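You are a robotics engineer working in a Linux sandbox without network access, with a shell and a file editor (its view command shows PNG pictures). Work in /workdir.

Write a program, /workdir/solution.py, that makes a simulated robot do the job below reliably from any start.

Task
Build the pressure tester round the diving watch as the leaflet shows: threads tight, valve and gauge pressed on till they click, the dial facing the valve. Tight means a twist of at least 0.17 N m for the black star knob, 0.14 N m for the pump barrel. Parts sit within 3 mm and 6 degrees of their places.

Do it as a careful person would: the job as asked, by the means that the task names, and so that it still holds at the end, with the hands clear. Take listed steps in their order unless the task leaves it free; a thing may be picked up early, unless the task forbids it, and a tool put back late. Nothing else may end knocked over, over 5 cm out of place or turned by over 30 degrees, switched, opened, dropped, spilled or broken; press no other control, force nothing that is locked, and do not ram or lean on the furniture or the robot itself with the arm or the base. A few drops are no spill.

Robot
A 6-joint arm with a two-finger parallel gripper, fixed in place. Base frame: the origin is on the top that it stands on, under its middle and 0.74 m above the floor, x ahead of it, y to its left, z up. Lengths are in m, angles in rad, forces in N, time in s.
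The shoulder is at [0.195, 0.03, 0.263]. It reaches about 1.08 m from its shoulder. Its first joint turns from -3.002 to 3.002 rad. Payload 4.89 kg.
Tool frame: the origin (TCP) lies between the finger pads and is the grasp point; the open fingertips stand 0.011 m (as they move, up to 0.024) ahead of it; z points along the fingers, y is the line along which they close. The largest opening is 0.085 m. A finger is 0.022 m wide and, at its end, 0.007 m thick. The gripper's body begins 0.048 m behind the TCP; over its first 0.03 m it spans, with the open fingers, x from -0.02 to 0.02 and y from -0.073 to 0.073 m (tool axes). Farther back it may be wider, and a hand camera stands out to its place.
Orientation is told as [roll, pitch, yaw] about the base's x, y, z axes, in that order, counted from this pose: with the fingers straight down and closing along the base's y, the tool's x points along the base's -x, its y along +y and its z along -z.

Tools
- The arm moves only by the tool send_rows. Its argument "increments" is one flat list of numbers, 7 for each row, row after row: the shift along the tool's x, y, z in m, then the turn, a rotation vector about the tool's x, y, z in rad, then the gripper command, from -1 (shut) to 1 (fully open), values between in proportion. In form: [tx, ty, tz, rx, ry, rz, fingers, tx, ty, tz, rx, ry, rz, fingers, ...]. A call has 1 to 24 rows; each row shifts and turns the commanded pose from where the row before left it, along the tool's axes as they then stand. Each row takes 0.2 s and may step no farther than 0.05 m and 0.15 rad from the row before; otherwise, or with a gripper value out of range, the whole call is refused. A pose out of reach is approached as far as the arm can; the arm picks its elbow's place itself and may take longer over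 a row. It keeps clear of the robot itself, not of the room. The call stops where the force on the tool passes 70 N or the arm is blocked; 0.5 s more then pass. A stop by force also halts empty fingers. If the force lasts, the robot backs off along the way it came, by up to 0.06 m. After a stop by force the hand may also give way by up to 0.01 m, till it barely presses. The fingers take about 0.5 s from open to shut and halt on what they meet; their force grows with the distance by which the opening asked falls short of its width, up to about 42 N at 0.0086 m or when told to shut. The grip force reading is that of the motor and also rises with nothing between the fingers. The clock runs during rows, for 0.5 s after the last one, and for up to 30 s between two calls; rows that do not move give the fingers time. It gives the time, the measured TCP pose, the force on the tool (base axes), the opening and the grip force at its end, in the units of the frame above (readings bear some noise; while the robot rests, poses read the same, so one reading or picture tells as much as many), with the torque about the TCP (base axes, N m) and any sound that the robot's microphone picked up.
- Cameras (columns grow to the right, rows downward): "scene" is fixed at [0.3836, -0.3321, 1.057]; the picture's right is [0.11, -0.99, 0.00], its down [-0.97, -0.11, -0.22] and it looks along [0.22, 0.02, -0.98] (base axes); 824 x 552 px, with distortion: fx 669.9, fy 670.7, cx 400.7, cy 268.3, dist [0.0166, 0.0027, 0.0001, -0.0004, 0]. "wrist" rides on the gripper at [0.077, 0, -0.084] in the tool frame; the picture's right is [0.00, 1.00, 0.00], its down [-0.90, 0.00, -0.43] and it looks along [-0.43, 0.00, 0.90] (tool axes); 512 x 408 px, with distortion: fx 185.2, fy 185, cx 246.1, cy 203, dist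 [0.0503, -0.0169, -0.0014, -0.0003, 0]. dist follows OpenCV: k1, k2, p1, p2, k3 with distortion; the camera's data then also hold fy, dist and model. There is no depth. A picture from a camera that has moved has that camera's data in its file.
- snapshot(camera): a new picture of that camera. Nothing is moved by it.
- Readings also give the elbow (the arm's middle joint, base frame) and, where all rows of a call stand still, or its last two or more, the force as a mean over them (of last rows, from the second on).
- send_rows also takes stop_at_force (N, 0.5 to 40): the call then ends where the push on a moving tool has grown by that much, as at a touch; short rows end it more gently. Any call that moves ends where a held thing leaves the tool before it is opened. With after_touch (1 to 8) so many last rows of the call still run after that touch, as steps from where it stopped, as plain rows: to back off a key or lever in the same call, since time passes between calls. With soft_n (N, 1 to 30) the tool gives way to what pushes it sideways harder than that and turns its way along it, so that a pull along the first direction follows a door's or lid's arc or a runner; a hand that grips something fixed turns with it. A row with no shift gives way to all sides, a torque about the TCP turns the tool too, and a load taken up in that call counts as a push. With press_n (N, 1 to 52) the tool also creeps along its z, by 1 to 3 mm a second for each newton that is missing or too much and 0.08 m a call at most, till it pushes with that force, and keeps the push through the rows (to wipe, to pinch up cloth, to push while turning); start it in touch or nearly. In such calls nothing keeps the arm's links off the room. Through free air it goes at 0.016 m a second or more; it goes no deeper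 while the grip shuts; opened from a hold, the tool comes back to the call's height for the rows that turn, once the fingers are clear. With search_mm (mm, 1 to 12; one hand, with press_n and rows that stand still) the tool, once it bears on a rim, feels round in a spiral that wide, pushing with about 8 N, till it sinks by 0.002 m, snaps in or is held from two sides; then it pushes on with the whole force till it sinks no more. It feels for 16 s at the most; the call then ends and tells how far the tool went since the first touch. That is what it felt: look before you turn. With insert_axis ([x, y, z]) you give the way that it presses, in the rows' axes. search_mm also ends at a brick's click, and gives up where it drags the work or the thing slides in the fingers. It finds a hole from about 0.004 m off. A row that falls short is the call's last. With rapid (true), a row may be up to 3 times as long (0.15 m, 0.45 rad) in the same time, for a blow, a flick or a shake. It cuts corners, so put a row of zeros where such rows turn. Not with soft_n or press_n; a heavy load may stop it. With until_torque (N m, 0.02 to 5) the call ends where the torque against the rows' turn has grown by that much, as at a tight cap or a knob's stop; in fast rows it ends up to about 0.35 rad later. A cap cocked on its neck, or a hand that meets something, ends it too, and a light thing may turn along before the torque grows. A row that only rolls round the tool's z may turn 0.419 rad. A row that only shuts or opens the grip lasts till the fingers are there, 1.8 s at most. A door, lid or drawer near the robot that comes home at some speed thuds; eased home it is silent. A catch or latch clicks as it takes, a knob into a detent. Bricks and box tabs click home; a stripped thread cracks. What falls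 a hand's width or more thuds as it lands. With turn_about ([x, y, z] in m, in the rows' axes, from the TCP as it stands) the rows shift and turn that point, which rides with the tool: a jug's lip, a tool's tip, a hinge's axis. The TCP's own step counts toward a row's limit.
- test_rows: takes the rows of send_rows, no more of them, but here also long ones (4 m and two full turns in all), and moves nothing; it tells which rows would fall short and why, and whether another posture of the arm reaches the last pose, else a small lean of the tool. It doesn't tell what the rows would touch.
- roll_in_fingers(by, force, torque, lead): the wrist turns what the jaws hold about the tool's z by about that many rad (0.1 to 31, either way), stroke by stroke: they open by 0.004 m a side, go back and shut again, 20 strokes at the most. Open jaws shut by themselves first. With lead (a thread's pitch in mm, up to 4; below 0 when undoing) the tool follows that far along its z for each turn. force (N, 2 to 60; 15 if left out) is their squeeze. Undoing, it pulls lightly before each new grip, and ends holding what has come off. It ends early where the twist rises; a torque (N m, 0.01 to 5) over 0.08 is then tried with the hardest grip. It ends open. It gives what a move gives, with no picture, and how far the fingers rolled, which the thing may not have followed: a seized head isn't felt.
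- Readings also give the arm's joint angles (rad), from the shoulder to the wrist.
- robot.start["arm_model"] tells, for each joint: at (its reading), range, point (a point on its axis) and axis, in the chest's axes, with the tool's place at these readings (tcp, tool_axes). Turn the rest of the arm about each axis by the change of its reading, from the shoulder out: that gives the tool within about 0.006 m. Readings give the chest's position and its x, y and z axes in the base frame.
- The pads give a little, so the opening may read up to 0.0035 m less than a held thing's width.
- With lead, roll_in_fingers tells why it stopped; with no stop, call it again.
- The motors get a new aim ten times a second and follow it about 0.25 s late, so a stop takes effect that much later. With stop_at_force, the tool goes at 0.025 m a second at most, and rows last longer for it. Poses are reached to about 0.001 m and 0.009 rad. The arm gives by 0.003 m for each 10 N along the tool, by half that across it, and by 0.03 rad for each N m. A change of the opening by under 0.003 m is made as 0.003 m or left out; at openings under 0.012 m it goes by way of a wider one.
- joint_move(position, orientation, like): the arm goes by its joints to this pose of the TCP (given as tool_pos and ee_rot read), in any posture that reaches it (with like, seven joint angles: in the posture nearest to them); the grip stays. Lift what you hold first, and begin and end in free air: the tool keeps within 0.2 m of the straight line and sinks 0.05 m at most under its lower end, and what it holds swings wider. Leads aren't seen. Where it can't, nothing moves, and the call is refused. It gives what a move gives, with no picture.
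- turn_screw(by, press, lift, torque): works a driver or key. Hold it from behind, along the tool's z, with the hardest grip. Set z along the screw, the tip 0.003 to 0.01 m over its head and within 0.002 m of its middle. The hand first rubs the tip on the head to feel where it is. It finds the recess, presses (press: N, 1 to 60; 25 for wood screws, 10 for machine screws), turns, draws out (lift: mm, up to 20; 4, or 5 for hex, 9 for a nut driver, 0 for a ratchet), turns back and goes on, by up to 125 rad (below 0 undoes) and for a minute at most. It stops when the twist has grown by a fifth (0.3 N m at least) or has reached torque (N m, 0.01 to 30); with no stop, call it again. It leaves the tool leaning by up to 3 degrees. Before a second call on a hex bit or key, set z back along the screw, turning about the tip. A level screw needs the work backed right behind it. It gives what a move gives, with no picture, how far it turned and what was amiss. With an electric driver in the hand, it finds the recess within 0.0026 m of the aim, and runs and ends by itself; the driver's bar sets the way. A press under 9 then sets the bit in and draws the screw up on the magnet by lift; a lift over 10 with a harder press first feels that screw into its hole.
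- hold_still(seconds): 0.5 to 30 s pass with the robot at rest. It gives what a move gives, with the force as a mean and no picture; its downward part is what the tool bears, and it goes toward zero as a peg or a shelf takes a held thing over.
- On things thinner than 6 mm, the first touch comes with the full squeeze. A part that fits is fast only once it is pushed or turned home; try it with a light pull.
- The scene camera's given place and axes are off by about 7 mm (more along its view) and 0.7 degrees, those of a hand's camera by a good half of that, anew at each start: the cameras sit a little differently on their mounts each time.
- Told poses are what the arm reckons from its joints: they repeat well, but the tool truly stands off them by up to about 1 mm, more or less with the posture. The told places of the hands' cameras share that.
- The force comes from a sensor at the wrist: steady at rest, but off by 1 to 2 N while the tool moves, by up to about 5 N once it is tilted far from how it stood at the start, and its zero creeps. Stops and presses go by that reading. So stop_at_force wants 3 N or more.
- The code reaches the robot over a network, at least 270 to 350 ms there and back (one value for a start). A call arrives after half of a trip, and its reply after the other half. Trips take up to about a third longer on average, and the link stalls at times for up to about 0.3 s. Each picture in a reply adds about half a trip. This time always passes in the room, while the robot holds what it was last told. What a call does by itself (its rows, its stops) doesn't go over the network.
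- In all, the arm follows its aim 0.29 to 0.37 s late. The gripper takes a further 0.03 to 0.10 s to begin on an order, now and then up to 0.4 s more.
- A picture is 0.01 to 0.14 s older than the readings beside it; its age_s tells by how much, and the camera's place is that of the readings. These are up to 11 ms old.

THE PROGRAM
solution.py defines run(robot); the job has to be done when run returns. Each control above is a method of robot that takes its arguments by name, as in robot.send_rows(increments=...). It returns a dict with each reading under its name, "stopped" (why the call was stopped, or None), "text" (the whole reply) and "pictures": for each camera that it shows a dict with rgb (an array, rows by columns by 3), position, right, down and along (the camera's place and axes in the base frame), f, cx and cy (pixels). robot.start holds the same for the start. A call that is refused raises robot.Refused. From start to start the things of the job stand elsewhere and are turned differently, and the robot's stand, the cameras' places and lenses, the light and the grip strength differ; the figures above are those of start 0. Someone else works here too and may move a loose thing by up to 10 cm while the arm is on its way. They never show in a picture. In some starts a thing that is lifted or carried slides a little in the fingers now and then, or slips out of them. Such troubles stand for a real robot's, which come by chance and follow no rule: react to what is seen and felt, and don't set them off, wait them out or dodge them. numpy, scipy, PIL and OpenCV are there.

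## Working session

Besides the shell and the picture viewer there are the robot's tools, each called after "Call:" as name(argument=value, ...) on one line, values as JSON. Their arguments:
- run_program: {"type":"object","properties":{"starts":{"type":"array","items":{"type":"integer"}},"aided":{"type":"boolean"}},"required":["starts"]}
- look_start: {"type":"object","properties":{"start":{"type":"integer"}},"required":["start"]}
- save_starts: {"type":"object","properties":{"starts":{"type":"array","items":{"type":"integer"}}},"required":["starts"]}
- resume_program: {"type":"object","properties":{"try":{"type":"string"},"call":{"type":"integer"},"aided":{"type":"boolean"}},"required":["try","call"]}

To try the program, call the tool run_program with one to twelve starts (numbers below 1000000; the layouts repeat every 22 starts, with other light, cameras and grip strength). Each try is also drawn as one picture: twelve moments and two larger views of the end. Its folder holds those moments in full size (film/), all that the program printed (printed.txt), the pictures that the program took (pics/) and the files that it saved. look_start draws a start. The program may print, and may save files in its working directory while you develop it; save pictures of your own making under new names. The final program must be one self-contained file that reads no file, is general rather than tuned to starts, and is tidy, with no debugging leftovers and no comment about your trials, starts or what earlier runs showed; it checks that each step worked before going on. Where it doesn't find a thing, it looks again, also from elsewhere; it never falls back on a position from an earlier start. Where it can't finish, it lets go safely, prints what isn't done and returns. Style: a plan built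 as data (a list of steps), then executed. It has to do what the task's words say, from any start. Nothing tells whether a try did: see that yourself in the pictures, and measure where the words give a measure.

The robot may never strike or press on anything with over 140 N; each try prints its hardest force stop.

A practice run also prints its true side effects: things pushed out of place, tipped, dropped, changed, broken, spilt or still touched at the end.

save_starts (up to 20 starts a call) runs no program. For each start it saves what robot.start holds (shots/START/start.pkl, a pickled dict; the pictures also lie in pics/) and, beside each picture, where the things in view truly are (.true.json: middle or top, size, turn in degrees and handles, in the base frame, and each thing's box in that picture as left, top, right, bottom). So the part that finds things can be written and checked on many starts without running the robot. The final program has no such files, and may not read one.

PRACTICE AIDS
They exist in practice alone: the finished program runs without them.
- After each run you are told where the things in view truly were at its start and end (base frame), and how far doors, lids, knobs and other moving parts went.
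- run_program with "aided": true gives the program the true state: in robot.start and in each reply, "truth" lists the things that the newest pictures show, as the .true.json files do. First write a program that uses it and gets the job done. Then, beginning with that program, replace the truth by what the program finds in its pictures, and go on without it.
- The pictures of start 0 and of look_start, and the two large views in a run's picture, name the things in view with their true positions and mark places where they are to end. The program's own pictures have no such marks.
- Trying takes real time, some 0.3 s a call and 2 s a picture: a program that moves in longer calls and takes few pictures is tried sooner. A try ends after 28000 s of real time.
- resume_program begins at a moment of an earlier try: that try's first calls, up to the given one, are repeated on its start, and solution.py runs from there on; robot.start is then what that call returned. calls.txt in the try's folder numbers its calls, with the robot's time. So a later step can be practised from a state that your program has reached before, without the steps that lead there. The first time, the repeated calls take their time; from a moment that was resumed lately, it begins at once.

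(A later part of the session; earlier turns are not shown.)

View /workdir/runs/043_start314/film.png

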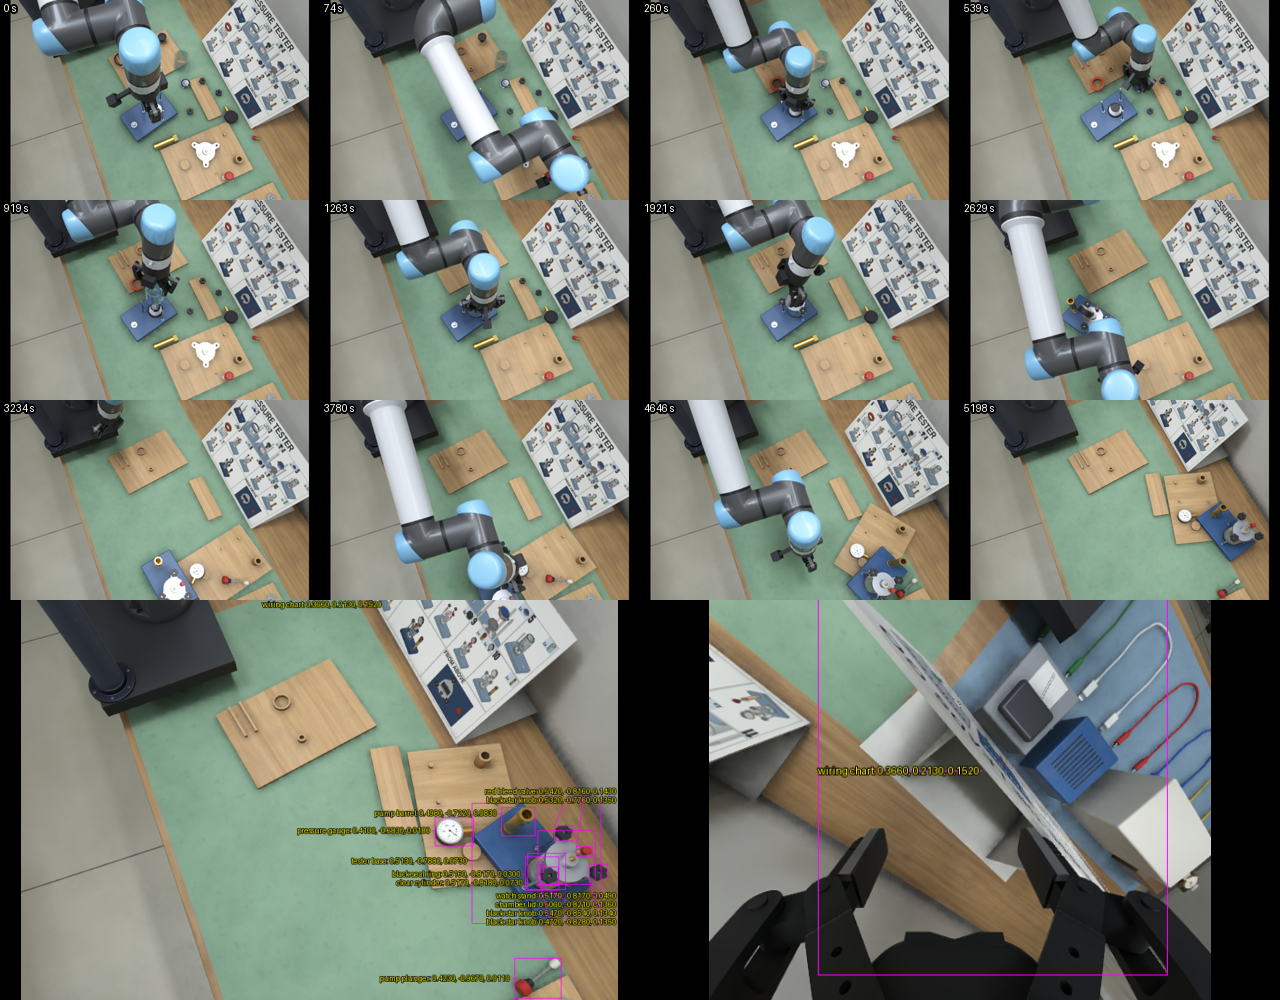

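```bash
cd /workdir && cat src/70_job.py src/65_screwing.py
```

```text
# ---------------------------------------------------------------- the job

ATTEMPTS = 12
HIDDEN_BY = {stand: watch, watch: lip_seal, cylinder: lip_seal}


@dataclass(eq=False)
class Step:
    """One step of the leaflet. Its place is the part's seat on its host; the other lengths are heights over that seat."""
    text: str
    action: str
    kind: Kind
    host: Kind
    place: tuple
    entry: float = 0
    stops_at: float = 0
    effort: float = 0
    slack: float = 3
    lean: float = 6

    @property
    def seat(self):
        return shift(np.array(self.place) * MM)


class Job:
    """Carries out steps. Each of them checks its result, and raises Trouble if that is not as it should be."""

    def __init__(self, robot, plan):
        self.arm = Arm(robot)
        self.bench = Bench(robot, self.arm)
        self.hand = Hand(self.arm, self.bench)
        self.done, self.left, self.failures, self.trouble = [], list(plan), Counter(), None
        self.placed, self.clicks_before = {}, {}
        self.spin = self.tool_at_seat = None

    @property
    def attempt(self):
        return self.failures[self.left[0]]

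    def try_next_step(self):
        """A step fails by trouble, or where its sums find nothing to work on. Its next attempt begins with a recovery."""
        try:
            if self.trouble:
                self.recover()
            getattr(self, self.left[0].action)(self.left[0])
            self.done.append(self.left.pop(0))
            self.trouble = None
        except (Trouble, ValueError, IndexError) as trouble:
            print(f"{self.left[0].text}: {trouble}")
            self.trouble = trouble
            self.failures[self.left[0]] += 1
            if isinstance(trouble, Lost) and self.bench.held:
                self.hand.forget().lose()

    def recover(self):
        """Gets back to a state from which the step can begin anew."""
        hand, bench, step = self.hand, self.bench, self.left[0]
        hand.back_off()
        if isinstance(self.trouble, Moved):
            bench.find_base(0.1)
        elif bench.held and (self.attempt % 2 == 0 or self.spin is None):
            hand.put_aside()
        if step.kind in (watch, cylinder, lip_seal, lid) and not bench.held and not bench.has_built(lid):
            if self.part_for(step).pose is None:
                bench.locate(self.part_for(step))
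            self.take_back()

    def take_back(self):
        """Goes back to the first step whose part has been upset since, of those that can be seen."""
        for step in self.done[::-1]:
            if step.action == "set_on" and not self.bench.has_built(HIDDEN_BY.get(step.kind)) and not self.still_sits(step):
                print(f"{step.text}: to be done again")
                while step in self.done:
                    self.left.insert(0, self.done.pop())
                    self.part_for(self.left[0]).seat = None
                self.part_for(step).lose()
                self.failures[step] += 1

    def host_of(self, step):
        return self.bench.base if step.host is base else next(thing for thing in self.bench.built() if thing.kind is step.host)

    def seat_on_base(self, step):
        return step.seat if step.host is base else self.host_of(step).seat @ step.seat

    def part_for(self, step):
        """The part that the step has begun with, or else the nearest one of its kind."""
        key = (step.kind, step.place)
        if key not in self.placed:
            spare = [thing for thing in self.bench.parts if thing.kind is step.kind and thing not in self.placed.values()]
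            middle = self.bench.base.centre
            self.placed[key] = min(spare, key=lambda thing: np.inf if thing.pose is None else norm(thing.centre - middle))
        return self.placed[key]

    # ------------------------------------------------------------ putting a part in

    def clear_chamber(self, but):
        """Takes away loose parts that have come to lie on the chamber, the topmost first."""
        bench = self.bench
        for thing in bench.loose()[::-1]:
            place = thing.last_seen if thing.pose is None else thing.centre
            if thing is not but and place is not None and bench.is_in_chamber(place):
                views = bench.locate(thing)
                if bench.is_in_chamber(thing.centre):
                    self.hand.move_aside(thing, views)

    def insert(self, step):
        """Fetches the part and lowers it onto its seat till it stops. Says False if it lies there already."""
        arm, hand, thing, host = self.arm, self.hand, self.part_for(step), self.host_of(step)
        if thing is not self.bench.held:
            thing.seat = self.spin = None
            self.clear_chamber(but=thing)
            views = self.bench.locate(thing)
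            if self.attempt % 2 and self.sits(step, step.stops_at):
                return False
            goal = self.seat_on_base(step) @ shift(Z * step.stops_at * MM)
            hand.fetch(thing, views, goal @ (SPINS[:1] if step.kind.folds == 1 else SPINS))
            self.spin = turn(Z, heading(inverse(host.pose) @ hand.move.goal)) if step.kind.folds != 1 else np.eye(4)
        self.tool_at_seat = hand.bring(host, step.seat @ self.spin, step.entry * MM)
        arm.line(shift(-Z * 0.003) @ self.tool_at_seat, MM if step.entry < 30 else 0.002, stop_at_force=TOUCH)
        on_the_rim = max(step.stops_at + 2, step.entry - 2.5) * MM
        for go_on in (self.lower, self.feel_for_seat):
            if step.kind is not ring and self.height > on_the_rim:
                go_on(TOUCH)
        if step.kind is not ring and self.height > on_the_rim:
            raise Trouble(f"the {step.kind.name} does not go in")
        return True

    @property
    def height(self):
        """How far the held part is over its seat."""
        return (self.arm.pose - self.tool_at_seat)[2, 3]

    def lower(self, force):
        """Lowers the held part toward its seat till it bears with a force. What gives way is passed."""
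        for _ in range(8):
            height = self.height
            goal = shift(-Z * (height + 0.002 + GIVE[2] * force)) @ self.arm.pose
            if not self.arm.line(goal, 0.002 if height > 0.01 else MM, stop_at_force=force) or self.height > height - MM:
                return

    def feel_for_seat(self, force):
        """Lets the held part feel its way in. The tester is loose, and may be dragged along by that."""
        arm, bench = self.arm, self.bench
        arm.wait(3, press_n=2 * force, search_mm=3, insert_axis=(-arm.pose[2, :3]).tolist())
        arm.line(arm.pose)
        self.lower(force)
        bench.place_base(shift((arm.pose - self.tool_at_seat)[:3, 3]) @ bench.base.pose)

    def press_from_above(self, thing, poses, opening, force):
        arm = self.arm
        pose = self.hand.poise(poses @ shift(-Z * fingertip(opening)), opening, thing)
        arm.line(shift(Z * 0.004) @ pose, stop_at_force=TOUCH)
        arm.line(shift(-Z * 0.012) @ pose, MM, stop_at_force=TOUCH)
        for _ in range(6):
            if arm.load[2] < 0.9 * force:
                arm.push(force)
        self.hand.back_off()

    def press_on_top(self, thing, force):
        top = spot(thing.pose, Z * thing.kind.solid.bounds()[1][:, 2].max())
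        self.press_from_above(thing, shift(top) @ SPINS @ DOWN, 0, force)

    # ------------------------------------------------------------ checking how it sits

    def inspect(self, step):
        """Renews the pose of a part that has been let go at its seat."""
        bench, thing = self.bench, self.part_for(step)
        kind, seat = LOOKS_IN_PLACE.get(step.kind, step.kind), self.seat_on_base(step)
        more_views = bench.views_of(centre(kind, bench.base.pose @ seat), 0.03, thing)
        for _ in range(2):
            views = list(itertools.islice(more_views, 3))
            bench.calibrate(views, bench.base.pose)
            poses = (bench.base.pose @ seat, thing.pose, shift(Z * 0.003) @ bench.base.pose @ seat)
            quality, pose = best_of(refine(views, kind, pose, bench.solids(thing)) for pose in poses)
            if quality > 0.28:
                thing.pose = pose
                return
        raise Astray(f"the {step.kind.name} is not at its seat")

    def offset(self, step):
        """How far the part is aside, above and askew of its seat."""
        kind = step.kind
        local = inverse(self.bench.base.pose @ self.seat_on_base(step)) @ self.part_for(step).pose
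        away = centre(kind, local) - kind.solid.middle
        return norm(away[:2]), away[2], norm(to_step(local)[3:]) if kind.folds == 1 else angle_between(local[:3, 2], Z)

    def sits(self, step, higher=0, more_lean=0):
        """Whether the part is on its seat, or else over it by so many mm at the most, and then maybe more askew."""
        aside, above, askew = self.offset(step)
        lean = 14 if higher else step.lean + more_lean
        return aside < 0.003 and -step.slack < above / MM < step.slack + higher and askew < lean * DEG

    def still_sits(self, step):
        """Whether a part that was built in has stayed there. Seen through the cylinder, its lean is less sure."""
        try:
            self.inspect(step)
        except Astray:
            return False
        return self.sits(step, more_lean=4)

    def accept(self, step):
        """Counts the part as built in, if it sits on its seat."""
        thing = self.part_for(step)
        if not self.sits(step):
            raise Trouble(f"the {step.kind.name} does not sit right")
        self.bench.build_in(thing, self.bench.base.pose @ step.seat if step.kind in (ring, cylinder) else thing.pose)

    # ------------------------------------------------------------ the actions

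    def get_bearings(self, _):
        self.bench.get_bearings()

    def check(self, step):
        self.inspect(step)
        self.accept(step)

    def check_again(self, step):
        if not self.still_sits(step):
            raise Astray(f"the {step.kind.name} has been upset")

    def lay_ring(self, step):
        """Lets the ring go just over the boss, and presses it down round that where it hangs."""
        thing = self.part_for(step)
        if self.insert(step):
            self.hand.let_go()
        self.inspect(step)
        for force in (14, 14, 18, 18, 18):
            _, above, askew = self.offset(step)
            if self.sits(step, step.stops_at) and (above > 0.0015 or askew > 5 * DEG):
                poses = self.bench.base.pose @ step.seat @ turn(Z, round_about(6) + 30 * DEG) @ shift(Z * 0.01) @ DOWN
                slopes = np.abs(poses[:, :3, 1] @ thing.pose[:3, 2])
                self.press_from_above(thing, poses[slopes > 0.95 * slopes.max()], 0.053, force)
                self.inspect(step)
        self.accept(step)

    def set_on(self, step):
        if self.insert(step):
            if step.effort:
                self.lower(step.effort)
            if self.height > (step.stops_at + 4) * MM:
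                raise Trouble(f"the {step.kind.name} does not go home")
            self.hand.let_go()
        self.inspect(step)
        if step.stops_at and self.sits(step, step.stops_at) and not self.sits(step):
            self.press_on_top(self.part_for(step), step.effort)
            self.inspect(step)
        self.accept(step)

    def press_on(self, step):
        """Pushes the part on, harder and harder, till it clicks: first as it is held, then with the fingertips."""
        arm, thing = self.arm, self.part_for(step)
        clicks = self.clicks_before.setdefault(thing, arm.clicks)
        if arm.clicks == clicks and self.insert(step):
            for force in range(12, step.effort + 1, 8):
                if arm.clicks == clicks and self.height > -0.002:
                    arm.push(force)
            self.hand.look()
            above = (arm.pose @ self.hand.in_hand - self.bench.base.pose @ self.seat_on_base(step))[2, 3]
            if arm.clicks == clicks and above > (step.entry - 2.5) * MM:
                raise Trouble(f"the {step.kind.name} does not go onto its nipple")
            self.hand.let_go()
        self.inspect(step)
        for force in (40, 52):
            is_askew = thing.pose[2, 2] < np.cos(2.5 * DEG)
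            if self.sits(step, step.entry) and (arm.clicks == clicks or is_askew or not self.sits(step)):
                self.press_on_top(thing, force)
                self.inspect(step)
        if arm.clicks == clicks:
            raise Trouble(f"the {step.kind.name} does not click")
        self.accept(step)

    def screw_on(self, step):
        """Sets the part on its thread and runs it down till it is nearly home."""
        bench, thing = self.bench, self.part_for(step)
        screwing = Screwing(self.hand, thing, step.seat)
        if thing.seat is None and self.insert(step):
            pose = bench.base.pose @ step.seat @ shift(Z * step.stops_at * MM) @ self.spin
            bench.build_in(self.hand.forget(), pose)
            screwing.start()
        else:
            bench.build_in(thing, bench.base.pose @ step.seat @ shift(Z * max(0, self.offset(step)[1])))
            screwing.come_round()
        screwing.run_down(0.0012)
        screwing.leave()

    def tighten(self, step):
        thing = self.part_for(step)
        if thing.seat is None:
            self.screw_on(step)
        screwing = Screwing(self.hand, thing, step.seat)
        screwing.come_round()
        screwing.tighten(step.effort)
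        screwing.leave()

    def stand_clear(self):
        """Puts down what is still held, and lifts the hand away."""
        if self.bench.held:
            self.hand.put_aside()
        self.hand.back_off()
        self.arm.open_wide(self.bench.world())
        self.arm.withdraw(Z, self.arm.points(), self.bench.world(), 0.08)


def knob_step(text, action, number, torque=0):
    angle = ROD_ANGLES[number - 1]
    return Step(text.format(number), action, knob, base, (ROD_CIRCLE * np.cos(angle), ROD_CIRCLE * np.sin(angle), 121),
                entry=12, stops_at=5.8, effort=torque)


def barrel_step(text, action, torque=0):
    return Step(text, action, barrel, base, (STUD_X, 0, 25.4), entry=8, stops_at=4.2, effort=torque)


PLAN = [
    Step("find the tester and its parts", "get_bearings", base, base, (0, 0, 0)),
    Step("lay the black ring round the boss", "lay_ring", ring, base, (0, 0, PLATE_TOP),
         entry=16, stops_at=14, slack=2.5, lean=8),
    Step("set the stand into the boss", "set_on", stand, base, (0, 0, 24.5), entry=9, effort=8),
    Step("lay the watch on the stand", "set_on", watch, base, (0, 0, 60.3), entry=3),
    Step("set the cylinder on the black ring", "set_on", cylinder, base, (0, 0, 27), entry=6, effort=12),
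    Step("check that the watch still lies on the stand", "check_again", watch, base, (0, 0, 60.3)),
    Step("set the lip seal into the cylinder", "set_on", lip_seal, base, (0, 0, 101.2), entry=6, slack=4.5),
    Step("lower the lid over the rods", "set_on", lid, base, (0, 0, 113), entry=20, effort=12, slack=4),
    *[knob_step("run knob {} down its rod", "screw_on", number) for number in (1, 2, 3)],
    *[knob_step("turn knob {} till it bears", "tighten", number, SNUG) for number in (3, 2)],
    *[knob_step("tighten knob {}", "tighten", number, 0.23) for number in (1, 3, 2, 1)],
    *[knob_step("check that knob {} is down", "check", number) for number in (1, 2, 3)],
    Step("check that the lid is level", "check", lid, base, (0, 0, 113)),
    Step("press the valve on", "press_on", valve, lid, (0, VALVE_Y, 12), entry=7.5, stops_at=7, effort=28),
    Step("press the gauge on, its dial facing the valve", "press_on", gauge, lid, (0, 0, 25), entry=9, stops_at=3, effort=44),
    barrel_step("screw the pump barrel onto its stud", "screw_on"),
    barrel_step("tighten the pump barrel", "tighten", 0.2),
    barrel_step("check that the pump barrel is down", "check"),
    Step("slide the plunger into the barrel", "set_on", plunger, barrel, (0, 0, 21.3), entry=70.7, stops_at=7, effort=15),
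]


def run(robot):
    job = Job(robot, PLAN)
    while job.left and job.attempt < ATTEMPTS:
        job.try_next_step()
    if job.left:
        print("Not done:", "; ".join(step.text for step in job.left))
    try:
        job.stand_clear()
    except Trouble as trouble:
        print("The hand could not be lifted clear:", trouble)
# ---------------------------------------------------------------- screwing

PLAY = 0.007
SPINS = turn(Z, round_about(24))
SNUG = 0.1


@dataclass
class Thread:
    """A thread's pitch, and the turns per row with which its seat is approached and then tried."""
    pitch: float
    pace: float
    nudge: float


THREADS = {knob: Thread(1 * MM, 0.12, 0.08), barrel: Thread(1.5 * MM, 0.04, 0.03)}


def screw_grip(kind):
    """The tool's pose on a part that it screws: along its axis, with the pads all over the hold."""
    hold = HOLDS[kind][0]
    return shift(Z * (hold.start[2] + 1) * MM) @ DOWN @ shift(-Z * fingertip(hold.width * MM))


class Screwing:
    """Turns a part on its thread, stroke by stroke. The hand stands round the part, along its axis."""

    def __init__(self, hand, thing, seat):
        self.arm, self.bench, self.hand, self.thing, self.seat = hand.arm, hand.bench, hand, thing, seat
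        self.width, self.thread = HOLDS[thing.kind][0].width * MM, THREADS[thing.kind]
        self.lead = self.thread.pitch / (2 * np.pi)
        self.rest_twist = self.arm.twist

    @property
    def height(self):
        """How far the part is over its seat, as reckoned from the turns."""
        return (self.thing.seat - self.seat)[2, 3]

    def sweep(self):
        """How far the wrist may roll back and forth from here."""
        arm, world, angles = self.arm, self.bench.world(self.thing), np.arange(-60, 61) * 0.1
        poses = self.squared() @ turn(Z, angles)
        free = (np.abs(arm.joints[5] + angles) < 2.95) & (arm_room(joints_for(poses), world) > 0.008)
        free[free] = room_for(hand_points(self.width + PLAY, True), poses[free], world, 0.005) > 0.0015
        free[60] = True
        return angles[np.flatnonzero(~free[:60]).max(initial=-1) + 1], angles[59 + np.append(np.flatnonzero(~free[60:]), 61)[0]]

    def squared(self):
        """The pose next to the tool's own that lies on the part's axis."""
        pose = self.thing.pose @ screw_grip(self.thing.kind)
        return pose @ turn(Z, heading(inverse(pose) @ self.arm.pose))

    def run(self, steps, **options):
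        """Runs rows that turn the part, and says whether the twist stopped them."""
        before = self.arm.joints[5]
        stopped = self.arm.send(steps, **options)
        sunk = np.clip((self.arm.joints[5] - before) * self.lead, 0, max(self.height, 0))
        self.bench.build_in(self.thing, shift(-Z * sunk) @ self.thing.pose)
        return stopped

    def start(self):
        """The first stroke, with the grip in which the part came, and about its axis whatever the tool's."""
        axis = inverse(self.arm.pose) @ self.thing.pose
        step = to_step(axis @ turn(Z, -0.14) @ inverse(axis))
        self.run(np.tile(step, (max(1, int(self.sweep()[1] / 0.14)), 1)), until_torque=1.5 * SNUG)

    def come_round(self):
        """Brings the open fingers down round the part."""
        self.hand.poise(self.thing.pose @ SPINS @ screw_grip(self.thing.kind), self.width + PLAY, self.thing)
        self.bench.sight(self.bench.base, self.bench.snapshot())
        if self.arm.line(self.squared(), stop_at_force=TOUCH):
            raise Trouble(f"the fingers met something on their way to the {self.thing.kind.name}")

    def take_grip(self, wanted):
        """Rolls back with open fingers and shuts them. Returns the angle by which the wrist may then turn."""
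        arm = self.arm
        arm.grip(self.width + PLAY, arm.steps_to(self.squared(), SLOW))
        back, forth = self.sweep()
        angle = min(wanted, forth - back)
        arm.send(rolls(min(0, forth - angle), 0.4))
        arm.settle(self.squared(), 1.2 * MM)
        self.rest_twist = arm.twist
        arm.grip(self.width - 0.009, [(0, 0, 0.0006, 0, 0, 0)])
        if abs(arm.opening - self.width) > 0.004:
            self.thing.seat = None
            raise Trouble(f"the {self.thing.kind.name} is not on its thread")
        return angle

    def run_down(self, short):
        """Screws the part down till it is that much short of its seat, or till it bears."""
        stops = 0
        for _ in range(30):
            if self.height < short + self.lead or stops == 2:
                return
            stops += self.run(rolls(self.take_grip((self.height - short) / self.lead), 0.4), until_torque=SNUG)
        raise Trouble(f"the {self.thing.kind.name} does not go down its thread")

    def tighten(self, torque):
        """Turns the part on, by nudges once it bears, till the twist at rest has twice reached the torque."""
        pace, nudge, twists = self.thread.pace, self.thread.nudge, []
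        for _ in range(12):
            room = self.take_grip(5)
            while room > nudge:
                is_free = len(twists) > 1 and max(twists[-5:]) < SNUG / 2
                angle = min(room, 23 * pace) if is_free else nudge
                if self.run(rolls(angle, pace), **({"until_torque": SNUG} if is_free else {})):
                    twists.append(SNUG)
                else:
                    twists.append(self.arm.twist - self.rest_twist)
                room -= angle
                if np.sum(np.array(twists) >= torque) >= 2 or twists[-1] > 1.6 * torque:
                    return
        raise Trouble(f"the {self.thing.kind.name} does not get tight")

    def leave(self):
        """Opens the fingers, notes where the turning has left the tester, and draws the hand away."""
        self.arm.grip(self.width + PLAY)
        self.bench.sight(self.bench.base, self.bench.snapshot())
        self.hand.back_off()


def rolls(angle, pace):
    count = max(1, int(np.ceil(abs(angle) / pace - 1e-6)))
    return np.tile([0, 0, 0, 0, 0, angle / count], (count, 1))
```

```bash
cd /workdir && cat src/60_handling.py src/25_arm.py
```

```text
# ---------------------------------------------------------------- taking, carrying and putting down

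AS_GRIPPED = spread_of(0.1, 0.15)
TOUCH = 5
HELD_SQUARE = (knob, valve, barrel)


def sliding(way, sight):
    """What is known of a part's place between the pads, if it may have slid along a way that the camera can tell."""
    slide = np.append(5 * MM * (1 - (unit(way) @ unit(sight)) ** 2) * unit(way), np.zeros(3))
    return np.linalg.inv(np.linalg.inv(spread_of(0.35, (2, 6, 2))) + np.outer(slide, slide))


def open_ways(skin, world):
    """Level shifts by which a part can slide into the open, the best first."""
    walls = world[world.bounds()[1][:, 2] > skin[:, 2].min() + 0.003]
    ways = SPINS[:, None, :3, 0] * np.arange(0, 0.1, 0.01)[:, None]
    room = room_for(skin, shift(ways), walls, ROOMY).reshape(ways.shape[:2])
    is_open = np.logical_and.accumulate(room > np.minimum(room[:, :1], 0) - 2 * MM, 1)
    merit = np.where(is_open & (norm(ways) > 0.015), room - 0.05 * norm(ways), -1)
    return [ways[i, merit[i].argmax()] for i in np.argsort(-merit.max(1)) if merit[i].max() > -1]


def behind(skin, way, height):
    """Poses in which the shut fingers stand just behind a part, so high over its foot, ready to push it along a way."""
    poses = np.concatenate([SPINS @ turn(Y, lean * DEG) @ DOWN for lean in (0, 20, -20, 40, -40)])
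    points = apply(poses, hand_points(0, True))
    lowest = points[..., 2].min(1, keepdims=True)
    is_low = points[..., 2] < lowest + max(np.ptp(skin[:, 2]) - height, 0.003)
    places = skin.mean(0) - (points * is_low[..., None]).sum(1) / is_low.sum(1)[:, None]
    places[:, 2:] = skin[:, 2].min() + height - lowest
    front = np.where(is_low, (points + places[:, None]) @ way, -np.inf).max(1)
    return shift(places + np.outer((skin @ way).min() - front - 0.003, way)) @ poses


class Hand:
    """Handles the parts, and knows how the held one sits in the fingers."""

    def __init__(self, arm, bench):
        self.arm, self.bench = arm, bench
        self.move = self.gripped = self.in_hand = None

    def tool_for(self, pose):
        return pose @ inverse(self.in_hand)

    def fetch(self, thing, views, goals):
        """Takes a part so that it can go to one of the goals. If need be, it is first put down another way up."""
        bench, kind = self.bench, thing.kind
        grips = [grip for grip in grips_of(kind) if grip.hold is HOLDS[kind][0] and (grip.is_square or kind not in HELD_SQUARE)]

        def finish(part):
            return plan_move(part, bench.base.pose @ goals, world, grips)

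        for _ in range(5):
            world = bench.world(thing)
            move = finish(thing)
            if move:
                return self.take(thing, move, views)
            self.move_aside(thing, views, finish)
            views = bench.locate(thing)
        raise Trouble(f"the {kind.name} does not come to lie as it should")

    def move_aside(self, thing, views, finish=None):
        """Takes a part to a free spot. If it offers no grip where it lies, it is pushed out and looked for anew."""
        move = plan_detour(thing, self.bench.free_spots(thing, thing.centre), self.bench.world(thing), finish)
        if not move:
            thing.missed_at.append(thing.centre)
            try:
                self.shove(thing)
            finally:
                thing.lose()
            raise Trouble(f"no grip on the {thing.kind.name} was found")
        self.take(thing, move, views)
        thing.put_at.append(centre(thing.kind, move.goal) * (1, 1, 0))
        self.put_down(move.goal)

    def shove(self, thing):
        """Pushes a part toward open ground with the side of the shut fingers, from another side each time."""
        arm, world = self.arm, self.bench.world(thing)
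        skin = apply(thing.pose, thing.kind.solid.skin(3 * MM))
        for height, way in itertools.product((0.0025, 0.65 * np.ptp(skin[:, 2])), open_ways(skin, world)):
            poses = behind(skin, unit(way), height)
            for failed in thing.failed_grips:
                poses = poses[norm((poses - failed)[:, :2, 3]) > 0.008]
            for share in np.linspace(0, 1, 6):
                poses = poses[room_for(hand_points(0, True), shift(share * way) @ poses, world, 0.003) > 1.5 * MM]
            if np.isfinite(stance_cost(poses, world)).any():
                thing.failed_grips.append(self.poise(poses, 0))
                if arm.line(thing.failed_grips[-1], MM, stop_at_force=3):
                    arm.line(shift(Z * 1.5 * MM) @ arm.pose)
                arm.line(shift(way + 0.008 * unit(way)) @ arm.pose, 0.004, stop_at_force=8)
                arm.line(shift(-0.003 * unit(way)) @ arm.pose)
                return self.back_off()

    def take(self, thing, move, views):
        """Grips a part and lifts it. Till it is up, the grip counts as one that has failed."""
        arm, bench, kind = self.arm, self.bench, thing.kind
        thing.failed_grips.append(thing.pose @ move.on_part)
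        arm.grip(move.opening)
        travel(arm, thing.pose @ move.on_part @ shift(-Z * APPROACH), bench.world())
        view, others, looks = bench.snapshot(), bench.solids(thing), bench.looks(kind, thing.pose)
        if score([view], looks.solid, thing.pose, others) + looks.faintness < 0.6 * GOOD:
            raise Trouble(f"the {kind.name} has been moved")
        pose = bench.set_down(thing, refine(views + [view], looks, thing.pose, others, (2, 2))[1])
        thing.pose = pose if kind.folds == 1 else shift(centre(kind, pose) - thing.centre) @ thing.pose
        self.reach_for(thing.pose @ move.on_part, move, bench.world(thing))
        arm.grip(move.grip.width - move.grip.hold.squeeze * MM)
        if not move.grip.hold.is_held(arm.opening, arm.grip_force):
            arm.grip(move.opening)
            self.back_off(-arm.pose[:3, 2])
            raise Trouble(f"the fingers did not shut on the {kind.name} as they should")
        short = (inverse(arm.pose) @ thing.pose @ move.on_part)[2, 3]
        self.move, self.gripped = move, shift(Z * max(0, short - 1.5 * MM)) @ inverse(move.on_part)
        self.in_hand, start = self.gripped, arm.pose
        bench.held, thing.pose = thing, None
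        arm.carry(kind.solid, self.gripped)
        if arm.line(shift(Z * 0.012) @ start, 0.004, stop_at_force=8):
            arm.line(start)
            self.let_go()
            raise Trouble(f"the {kind.name} is stuck")
        arm.line(shift(Z * 0.05) @ start, 0.01)
        thing.failed_grips.pop()
        arm.tare()
        self.look(np.cross(arm.pose[:3, 1], Z))

    def reach_for(self, grasp, move, world):
        """Brings the open fingers round a part. Where they end next to the ground, they feel for it."""
        arm = self.arm
        arm.line(grasp @ shift(-Z * 0.02))
        arm.settle(grasp @ shift(-Z * 0.02))
        if arm.line(grasp @ shift(-Z * 0.003), stop_at_force=TOUCH):
            arm.line(grasp @ shift(-Z * APPROACH))
            raise Trouble("the fingers met something on their way to a part")
        advance, near = fingertip(move.grip.width) - fingertip(move.opening), move.grip.hold.near_ground * MM
        is_low = room_for(hand_points(move.grip.width, True), shift(-Z * near) @ grasp, world, 0.003)[0] < 0
        if arm.line(grasp @ shift(Z * is_low * (advance + 2 * near)), MM, stop_at_force=3):
            arm.line(arm.pose @ shift(-Z * (advance + 0.0005)))
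        elif is_low:
            arm.line(grasp)

    def look(self, way=Z):
        """A picture, from which the held part's place in the fingers is renewed. If it slides, that is along the way."""
        solid, hold = self.bench.held.kind.solid, self.move.grip.hold
        self.arm.carry()
        view = self.bench.snapshot()
        pinch = shift(spot(inverse(self.move.grip.pose), np.add(hold.start, hold.end) * MM / 2))
        held, start = solid.at(inverse(pinch) @ self.gripped), view.tool @ pinch
        slid = sliding(way @ start[:3, :3] * (1, 0, 1), spot(inverse(start), view.eye))
        poses = [fit([view], held, start, (2, 2), AS_GRIPPED), fit([view], held, start, (6, 4, 3, 2, 2), slid)]
        scores = [score([view], held, pose) for pose in poses]
        has_slid = scores[1] > max(scores[0] + 0.05, 0.3)
        self.in_hand = inverse(view.tool) @ poses[int(has_slid)] @ inverse(pinch) @ self.gripped
        if has_slid:
            self.gripped = self.in_hand
        self.arm.carry(solid, self.in_hand)
        view.held = self.arm.held
        return view

    def put_down(self, goal):
        arm = self.arm
        travel(arm, shift(Z * 0.03) @ self.tool_for(goal), self.bench.world())
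        self.look()
        tool = within_reach(self.tool_for(goal), self.bench.world())
        arm.line(shift(Z * 0.004) @ tool)
        arm.settle(shift(Z * 0.004) @ tool)
        arm.tare()
        arm.line(shift(-Z * 0.005) @ tool, MM, stop_at_force=3)
        self.let_go(-arm.pose[:3, 2])

    def put_aside(self):
        """Puts the held part down on the mat, the way up that it is held."""
        bench, arm, thing = self.bench, self.arm, self.bench.held
        self.back_off()
        rest = resting(thing.kind, (arm.pose @ self.in_hand)[2, :3])
        goals = np.concatenate([spot @ turn(Z, round_about(24)) @ rest for spot in bench.free_spots(thing, arm.pose[:3, 3])])
        self.put_down(goals[np.argmin(stance_cost(self.tool_for(goals), bench.world()))])

    def bring(self, host, seat, entry):
        """Carries the part to just above where it meets a host, and returns the tool's pose for its seat there."""
        arm, bench = self.arm, self.bench
        heights = np.arange(entry + 0.01, 0.25, 0.01)
        above = shift(np.outer(heights, Z)) @ self.tool_for(host.pose @ seat)
        tight = room_for(arm.points(), above, bench.world(), ROOMY) < ROOMY
        if norm((arm.pose - above[0])[:2, 3]) > 0.005 or norm(to_step(inverse(arm.pose) @ above[0])[3:]) > 5 * DEG:
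            travel(arm, above[np.flatnonzero(tight).max(initial=-1) + 1], bench.world())
        for height in (entry + 0.004, entry + 0.002):
            pose = bench.sight(host, self.look()) @ seat
            tool = within_reach(self.tool_for(pose), bench.world())
            arm.line(shift(Z * (arm.pose[2, 3] - tool[2, 3])) @ tool)
            if arm.line(shift(Z * height) @ tool, stop_at_force=2 * TOUCH):
                raise Trouble(f"the {bench.held.kind.name} met something on its way down")
        arm.settle(shift(Z * height) @ tool)
        arm.tare()
        return tool

    def forget(self):
        """Counts the held part as let go where it is now, and returns it."""
        thing, self.bench.held = self.bench.held, None
        thing.pose = self.arm.pose @ self.in_hand
        self.arm.carry()
        return thing

    def let_go(self, way_out=Z):
        arm = self.arm
        if norm(arm.load) > 3:
            arm.line(arm.pose)
        self.forget()
        arm.grip(self.move.release, arm.steps_to(shift(way_out * 0.008) @ arm.pose, 0.004))
        self.back_off(way_out)

    def back_off(self, way_out=Z):
        """Draws the hand out into free air: along a way, or more steeply if that is freer.

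        Fingers that pinch something which they are not to carry open first.
        """
        arm, world = self.arm, self.bench.world()
        if not self.bench.held and arm.opening > arm.asked + 0.002:
            arm.grip(arm.opening + 0.007)

        def tightness(way):
            poses = shift(np.outer(np.arange(0.005, 0.15, 0.005), way)) @ arm.pose
            return np.sum(1 / np.maximum(room_for(arm.points(True), poses, world, 0.01), 0.3 * MM))

        way = Z if way_out is Z else min(way_out, unit(way_out + Z), Z, key=tightness)
        arm.withdraw(way, arm.points(), world, ROOMY)

    def poise(self, poses, opening, *without):
        """Brings the empty hand straight down to just above the roomiest of some poses, and returns that one."""
        arm, world = self.arm, self.bench.world()
        gaps = room_for(hand_points(opening, True), shift(Z * 0.004) @ poses, self.bench.world(*without), 0.006)
        costs = stance_cost(poses, world) + 2 * MM / np.maximum(gaps, 1e-5)
        if costs.min(initial=np.inf) > 20:
            raise NoWay("no room for the hand")
        pose = poses[np.argmin(costs)]
        arm.grip(opening)
        ways = shift(np.outer(np.arange(0.02, 0.16, 0.01), Z)) @ pose
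        travel(arm, ways[np.argmax(room_for(hand_points(opening), ways, world, ROOMY))], world)
        arm.line(shift(Z * 0.02) @ pose)
        arm.settle(shift(Z * 0.02) @ pose)
        arm.tare()
        return pose
# ---------------------------------------------------------------- moving the arm

GIVE = np.array([0.00015, 0.00015, 0.0003])
FAST, CARRY, SLOW = 0.045, 0.016, 0.008
ABOVE_ALL, ROOMY = 0.105, 0.025
NEUTRAL_JOINTS = np.array([[pan, lift, bend, lift + bend, np.pi / 2, 0] for pan in np.arange(-1.7, 1.7, 0.45)
                           for lift, bend in ((0.15, 1.7), (0.45, 1.35))])


class Arm:
    """Sends motions and keeps the latest readings."""

    def __init__(self, robot):
        self.robot = robot
        self.asked = WIDEST
        self.rest_force = np.zeros(3)
        self.offset = np.zeros(3)
        self.clicks = 0
        self.carry()
        self.note(robot.start)

    def carry(self, solid=Solid(), in_hand=np.eye(4)):
        """Notes what rides in the fingers."""
        self.held = solid.at(in_hand)
        self.carried = apply(in_hand, solid.skin(8 * MM)) if len(solid) else np.zeros((0, 3))

    def points(self, fine=False):
        return np.concatenate([hand_points(self.opening, fine), self.carried])

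    def note(self, reply):
        self.reply = reply
        self.pose = frame(Rotation.from_euler("xyz", reply["ee_rot"]).as_matrix(), reply["tool_pos"] + self.offset) @ DOWN
        self.joints = np.delete(reply["joint angles"], 2)
        self.opening = reply["opening"]
        self.grip_force = reply["gripper_force"]
        self.force = np.array(reply.get("mean force", reply["wrist_force"]))
        self.twist = -self.pose[:3, 2] @ reply["torque"]
        self.clicks += any(sound in str(reply.get("heard")) for sound in ("click", "snap"))
        return reply

    def agree_with(self, tool):
        """Draws the readings toward the tool's place as the hand's camera tells it."""
        change = 0.3 * np.clip(tool[:3, 3] - self.pose[:3, 3], -MM, MM)
        self.offset, self.pose = self.offset + change, shift(change) @ self.pose

    @property
    def load(self):
        """The force on the tool, less what it read when last in free air."""
        return self.force - self.rest_force

    @property
    def aim(self):
        """The commanded pose, which lies beyond the measured one by what the arm gives under load."""
        if norm(self.load) < 3:
            return self.pose
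        return self.pose @ shift(-GIVE * (self.pose[:3, :3].T @ self.load))

    def tare(self):
        self.rest_force = self.force

    def rows(self, steps):
        fingers = np.full((len(steps), 1), np.clip(2 * self.asked / WIDEST - 1, -1, 1))
        return np.hstack([steps, fingers]).ravel().tolist()

    def send(self, steps, **options):
        """Runs rows, and says whether a force or twist stopped them."""
        for first in range(0, len(steps), 24):
            try:
                reply = self.note(self.robot.send_rows(increments=self.rows(steps[first:first + 24]), **options))
            except self.robot.Refused as refusal:
                raise Trouble(f"a move was refused: {refusal}")
            if len(self.held) and ("left the tool" in str(reply["stopped"]) or self.grip_force < 1 or self.opening < 0.002):
                raise Lost("the part slipped out of the fingers")
            if "blocked" in str(reply["stopped"]):
                raise Trouble("the arm was blocked")
            if reply["stopped"]:
                return True
            if any(key.startswith("out of reach") for key in reply):
                raise Trouble("a pose was out of reach")
        return False

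    def wait(self, rows=1, **options):
        return self.send(np.zeros((rows, 6)), **options)

    def grip(self, opening, steps=np.zeros((0, 6)), **options):
        """Opens or shuts the fingers, and then runs rows."""
        self.asked = float(np.clip(opening, 0, WIDEST))
        return self.send(np.vstack([np.zeros(6), steps]), **options)

    def withdraw(self, way, points, world, enough, least=0.02):
        """Goes along a way till points that ride on the tool have enough room, but no farther than the arm has room."""
        poses = shift(np.outer(np.arange(0, 0.17, 0.01), way)) @ self.pose
        room = arm_room(joints_for(poses), world)
        poses = poses[np.logical_and.accumulate(room >= min(0.005, room[0] - 0.002))]
        poses = poses[min(round(least / 0.01), len(poses) - 1):]
        self.line(poses[np.argmax(room_for(points, poses, world, enough))], 0.015)

    def open_wide(self, world):
        """Opens the empty fingers fully, first rising as far as that needs."""
        if self.asked < WIDEST and not len(self.held):
            self.withdraw(Z, hand_points(WIDEST), world, 0.015, 0)
            self.grip(WIDEST)

    def steps_to(self, goal, pace):
        start = self.aim
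        size = max(norm(goal[:3, 3] - start[:3, 3]) / pace, norm(to_step(inverse(start) @ goal)[3:]) / min(0.14, 8 * pace))
        poses = along(start, goal, int(size) + 2)
        return to_step(inverse(poses[:-1]) @ poses[1:])

    def line(self, goal, pace=SLOW, **options):
        return self.send(self.steps_to(goal, pace), **options)

    def push(self, force):
        """Pushes straight down with about that force, allowing for the way in which the arm gives."""
        return self.line(self.pose @ shift(GIVE * (self.pose[:3, :3].T @ (-Z * force))), 0.002)

    def settle(self, goal, within=0.4 * MM):
        """Takes out what is left between the measured pose and the goal."""
        for _ in range(3):
            error = to_step(inverse(self.pose) @ goal)
            if norm(error[:3]) < within and norm(error[3:]) < 10 * within:
                return
            self.send(np.vstack([self.steps_to(goal, SLOW), np.zeros(6)]))

    def accepts(self, poses):
        """Whether the robot itself finds this way within reach."""
        poses = np.concatenate([self.pose[None], poses])
        poses = poses[np.unique(np.linspace(0, len(poses) - 1, 25).round().astype(int))]
        try:
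            reply = self.robot.test_rows(increments=self.rows(to_step(inverse(poses[:-1]) @ poses[1:])))
        except self.robot.Refused:
            return False
        return "would fall short" not in reply

    def follow(self, poses, pace):
        """Runs through closely spaced poses, easing in and out."""
        poses = np.concatenate([self.aim[None], poses])
        steps = to_step(inverse(poses[:-1]) @ poses[1:])
        rows_needed = np.maximum(norm(steps[:, :3]) / pace, norm(steps[:, 3:]) / (0.05 + 1.9 * pace))
        length = np.append(0, np.cumsum(rows_needed + 1e-6))
        strides = np.ones(int(length[-1]) + 3)
        strides[[0, -2, -1]] = 0.5, 0.6, 0.2
        marks = np.interp(np.cumsum(strides) / strides.sum() * length[-1], length, np.arange(len(poses)))
        index = np.minimum(marks.astype(int), len(steps) - 1)
        stops = np.concatenate([poses[:1], poses[index] @ from_step(steps[index] * (marks - index)[:, None])])
        if self.send(to_step(inverse(stops[:-1]) @ stops[1:])):
            raise Trouble("the arm met something on its way")


def joint_way(start, end):
    return np.linspace(start, end, int(np.abs((end - start) * (1.6, 1.6, 1.2, 0.8, 0.8, 0.35)).max() / 0.04) + 2)


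def find_way(start, goal, points, world, barred, narrows):
    """A clear way for the arm and for points that ride on the tool, or None.

    Between its ends it keeps above all parts. For the length of the narrows it may stay as tight as its ends are.
    """
    ends = np.stack([start, goal])
    poses = links(ends)[0]
    lifts = [shift(Z * height) @ poses for height in (0.04, 0.09, 0.15, 0.22)]
    backs = [poses @ shift(-Z * depth) for depth in (0.05, 0.12)]
    neutral = np.concatenate([NEUTRAL_JOINTS + np.eye(6)[5] * roll for roll in ends[:, 5]])
    nodes = np.concatenate([joints_for(np.concatenate(lifts + backs)), neutral])
    nodes = np.concatenate([ends, nodes[arm_room(nodes, world) > 0.008]])
    spare = 0.008
    end_room, end_arm_room = room_for(points, poses, world, ROOMY), arm_room(ends, world, spare)
    end_height = apply(poses, points)[..., 2].min(1)

    def is_clear(a, b):
        way = joint_way(nodes[a], nodes[b])
        tool = links(way)[0]
        off_end = np.maximum(norm(tool[:, None, :3, 3] - poses[:, :3, 3]) - narrows, 0)
        aside = norm(tool[:, None, :2, 3] - poses[:, :2, 3])
        if np.any(apply(tool, points)[..., 2].min(1) < np.minimum(ABOVE_ALL, (end_height + aside).min(1) - 0.04)):
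            return False
        if np.any(arm_room(way, world) < np.minimum(spare, (end_arm_room - 0.004 + 0.05 * off_end).min(1))):
            return False
        need = np.minimum(ROOMY, (end_room - 0.002 + 0.1 * off_end).min(1))
        return np.all(room_for(points, tool, world, 2 * ROOMY) >= need)

    cost = norm((nodes[:, None] - nodes) * (1.5, 1.5, 1, 0.5, 0.5, 0.3)) + 0.15
    queue, done = [(0, 0, (0,))], set()
    while queue:
        _, spent, route = heapq.heappop(queue)
        node = route[-1]
        if node in done or route[-2:] in barred or (len(route) > 1 and not is_clear(*route[-2:])):
            continue
        if node == 1:
            return route, np.concatenate([joint_way(nodes[a], nodes[b])[1:] for a, b in zip(route, route[1:])])
        done.add(node)
        for other in set(range(len(nodes))) - done:
            total = spent + cost[node, other]
            heapq.heappush(queue, (total + (other != 1) * cost[other, 1], total, route + (other,)))
    return None


def within_reach(pose, world):
    """The pose, if the arm has room to bring the tool there."""
    if arm_room(joints_for(pose), world)[0] < 0:
        raise NoWay("no room for the arm")
    return pose


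def travel(arm, goal, world):
    """Takes the tool through free air to a pose."""
    ends, barred = joints_for(np.stack([arm.pose, within_reach(goal, world)])), set()
    for _ in range(0 if np.isnan(ends).any() else 4):
        way = find_way(*ends, arm.points(), world, barred, 0) or find_way(*ends, arm.points(), world, barred, 0.12)
        if way is None:
            break
        route, joints = way
        poses = links(joints)[0]
        if arm_room(joints, Solid()).min() > 0.02 or arm.accepts(poses):
            arm.follow(poses, CARRY if len(arm.held) else FAST)
            arm.tare()
            return
        barred.add(route[-2:] if len(barred) % 2 == 0 else route[:2])
    raise NoWay("no clear way for the arm")
```

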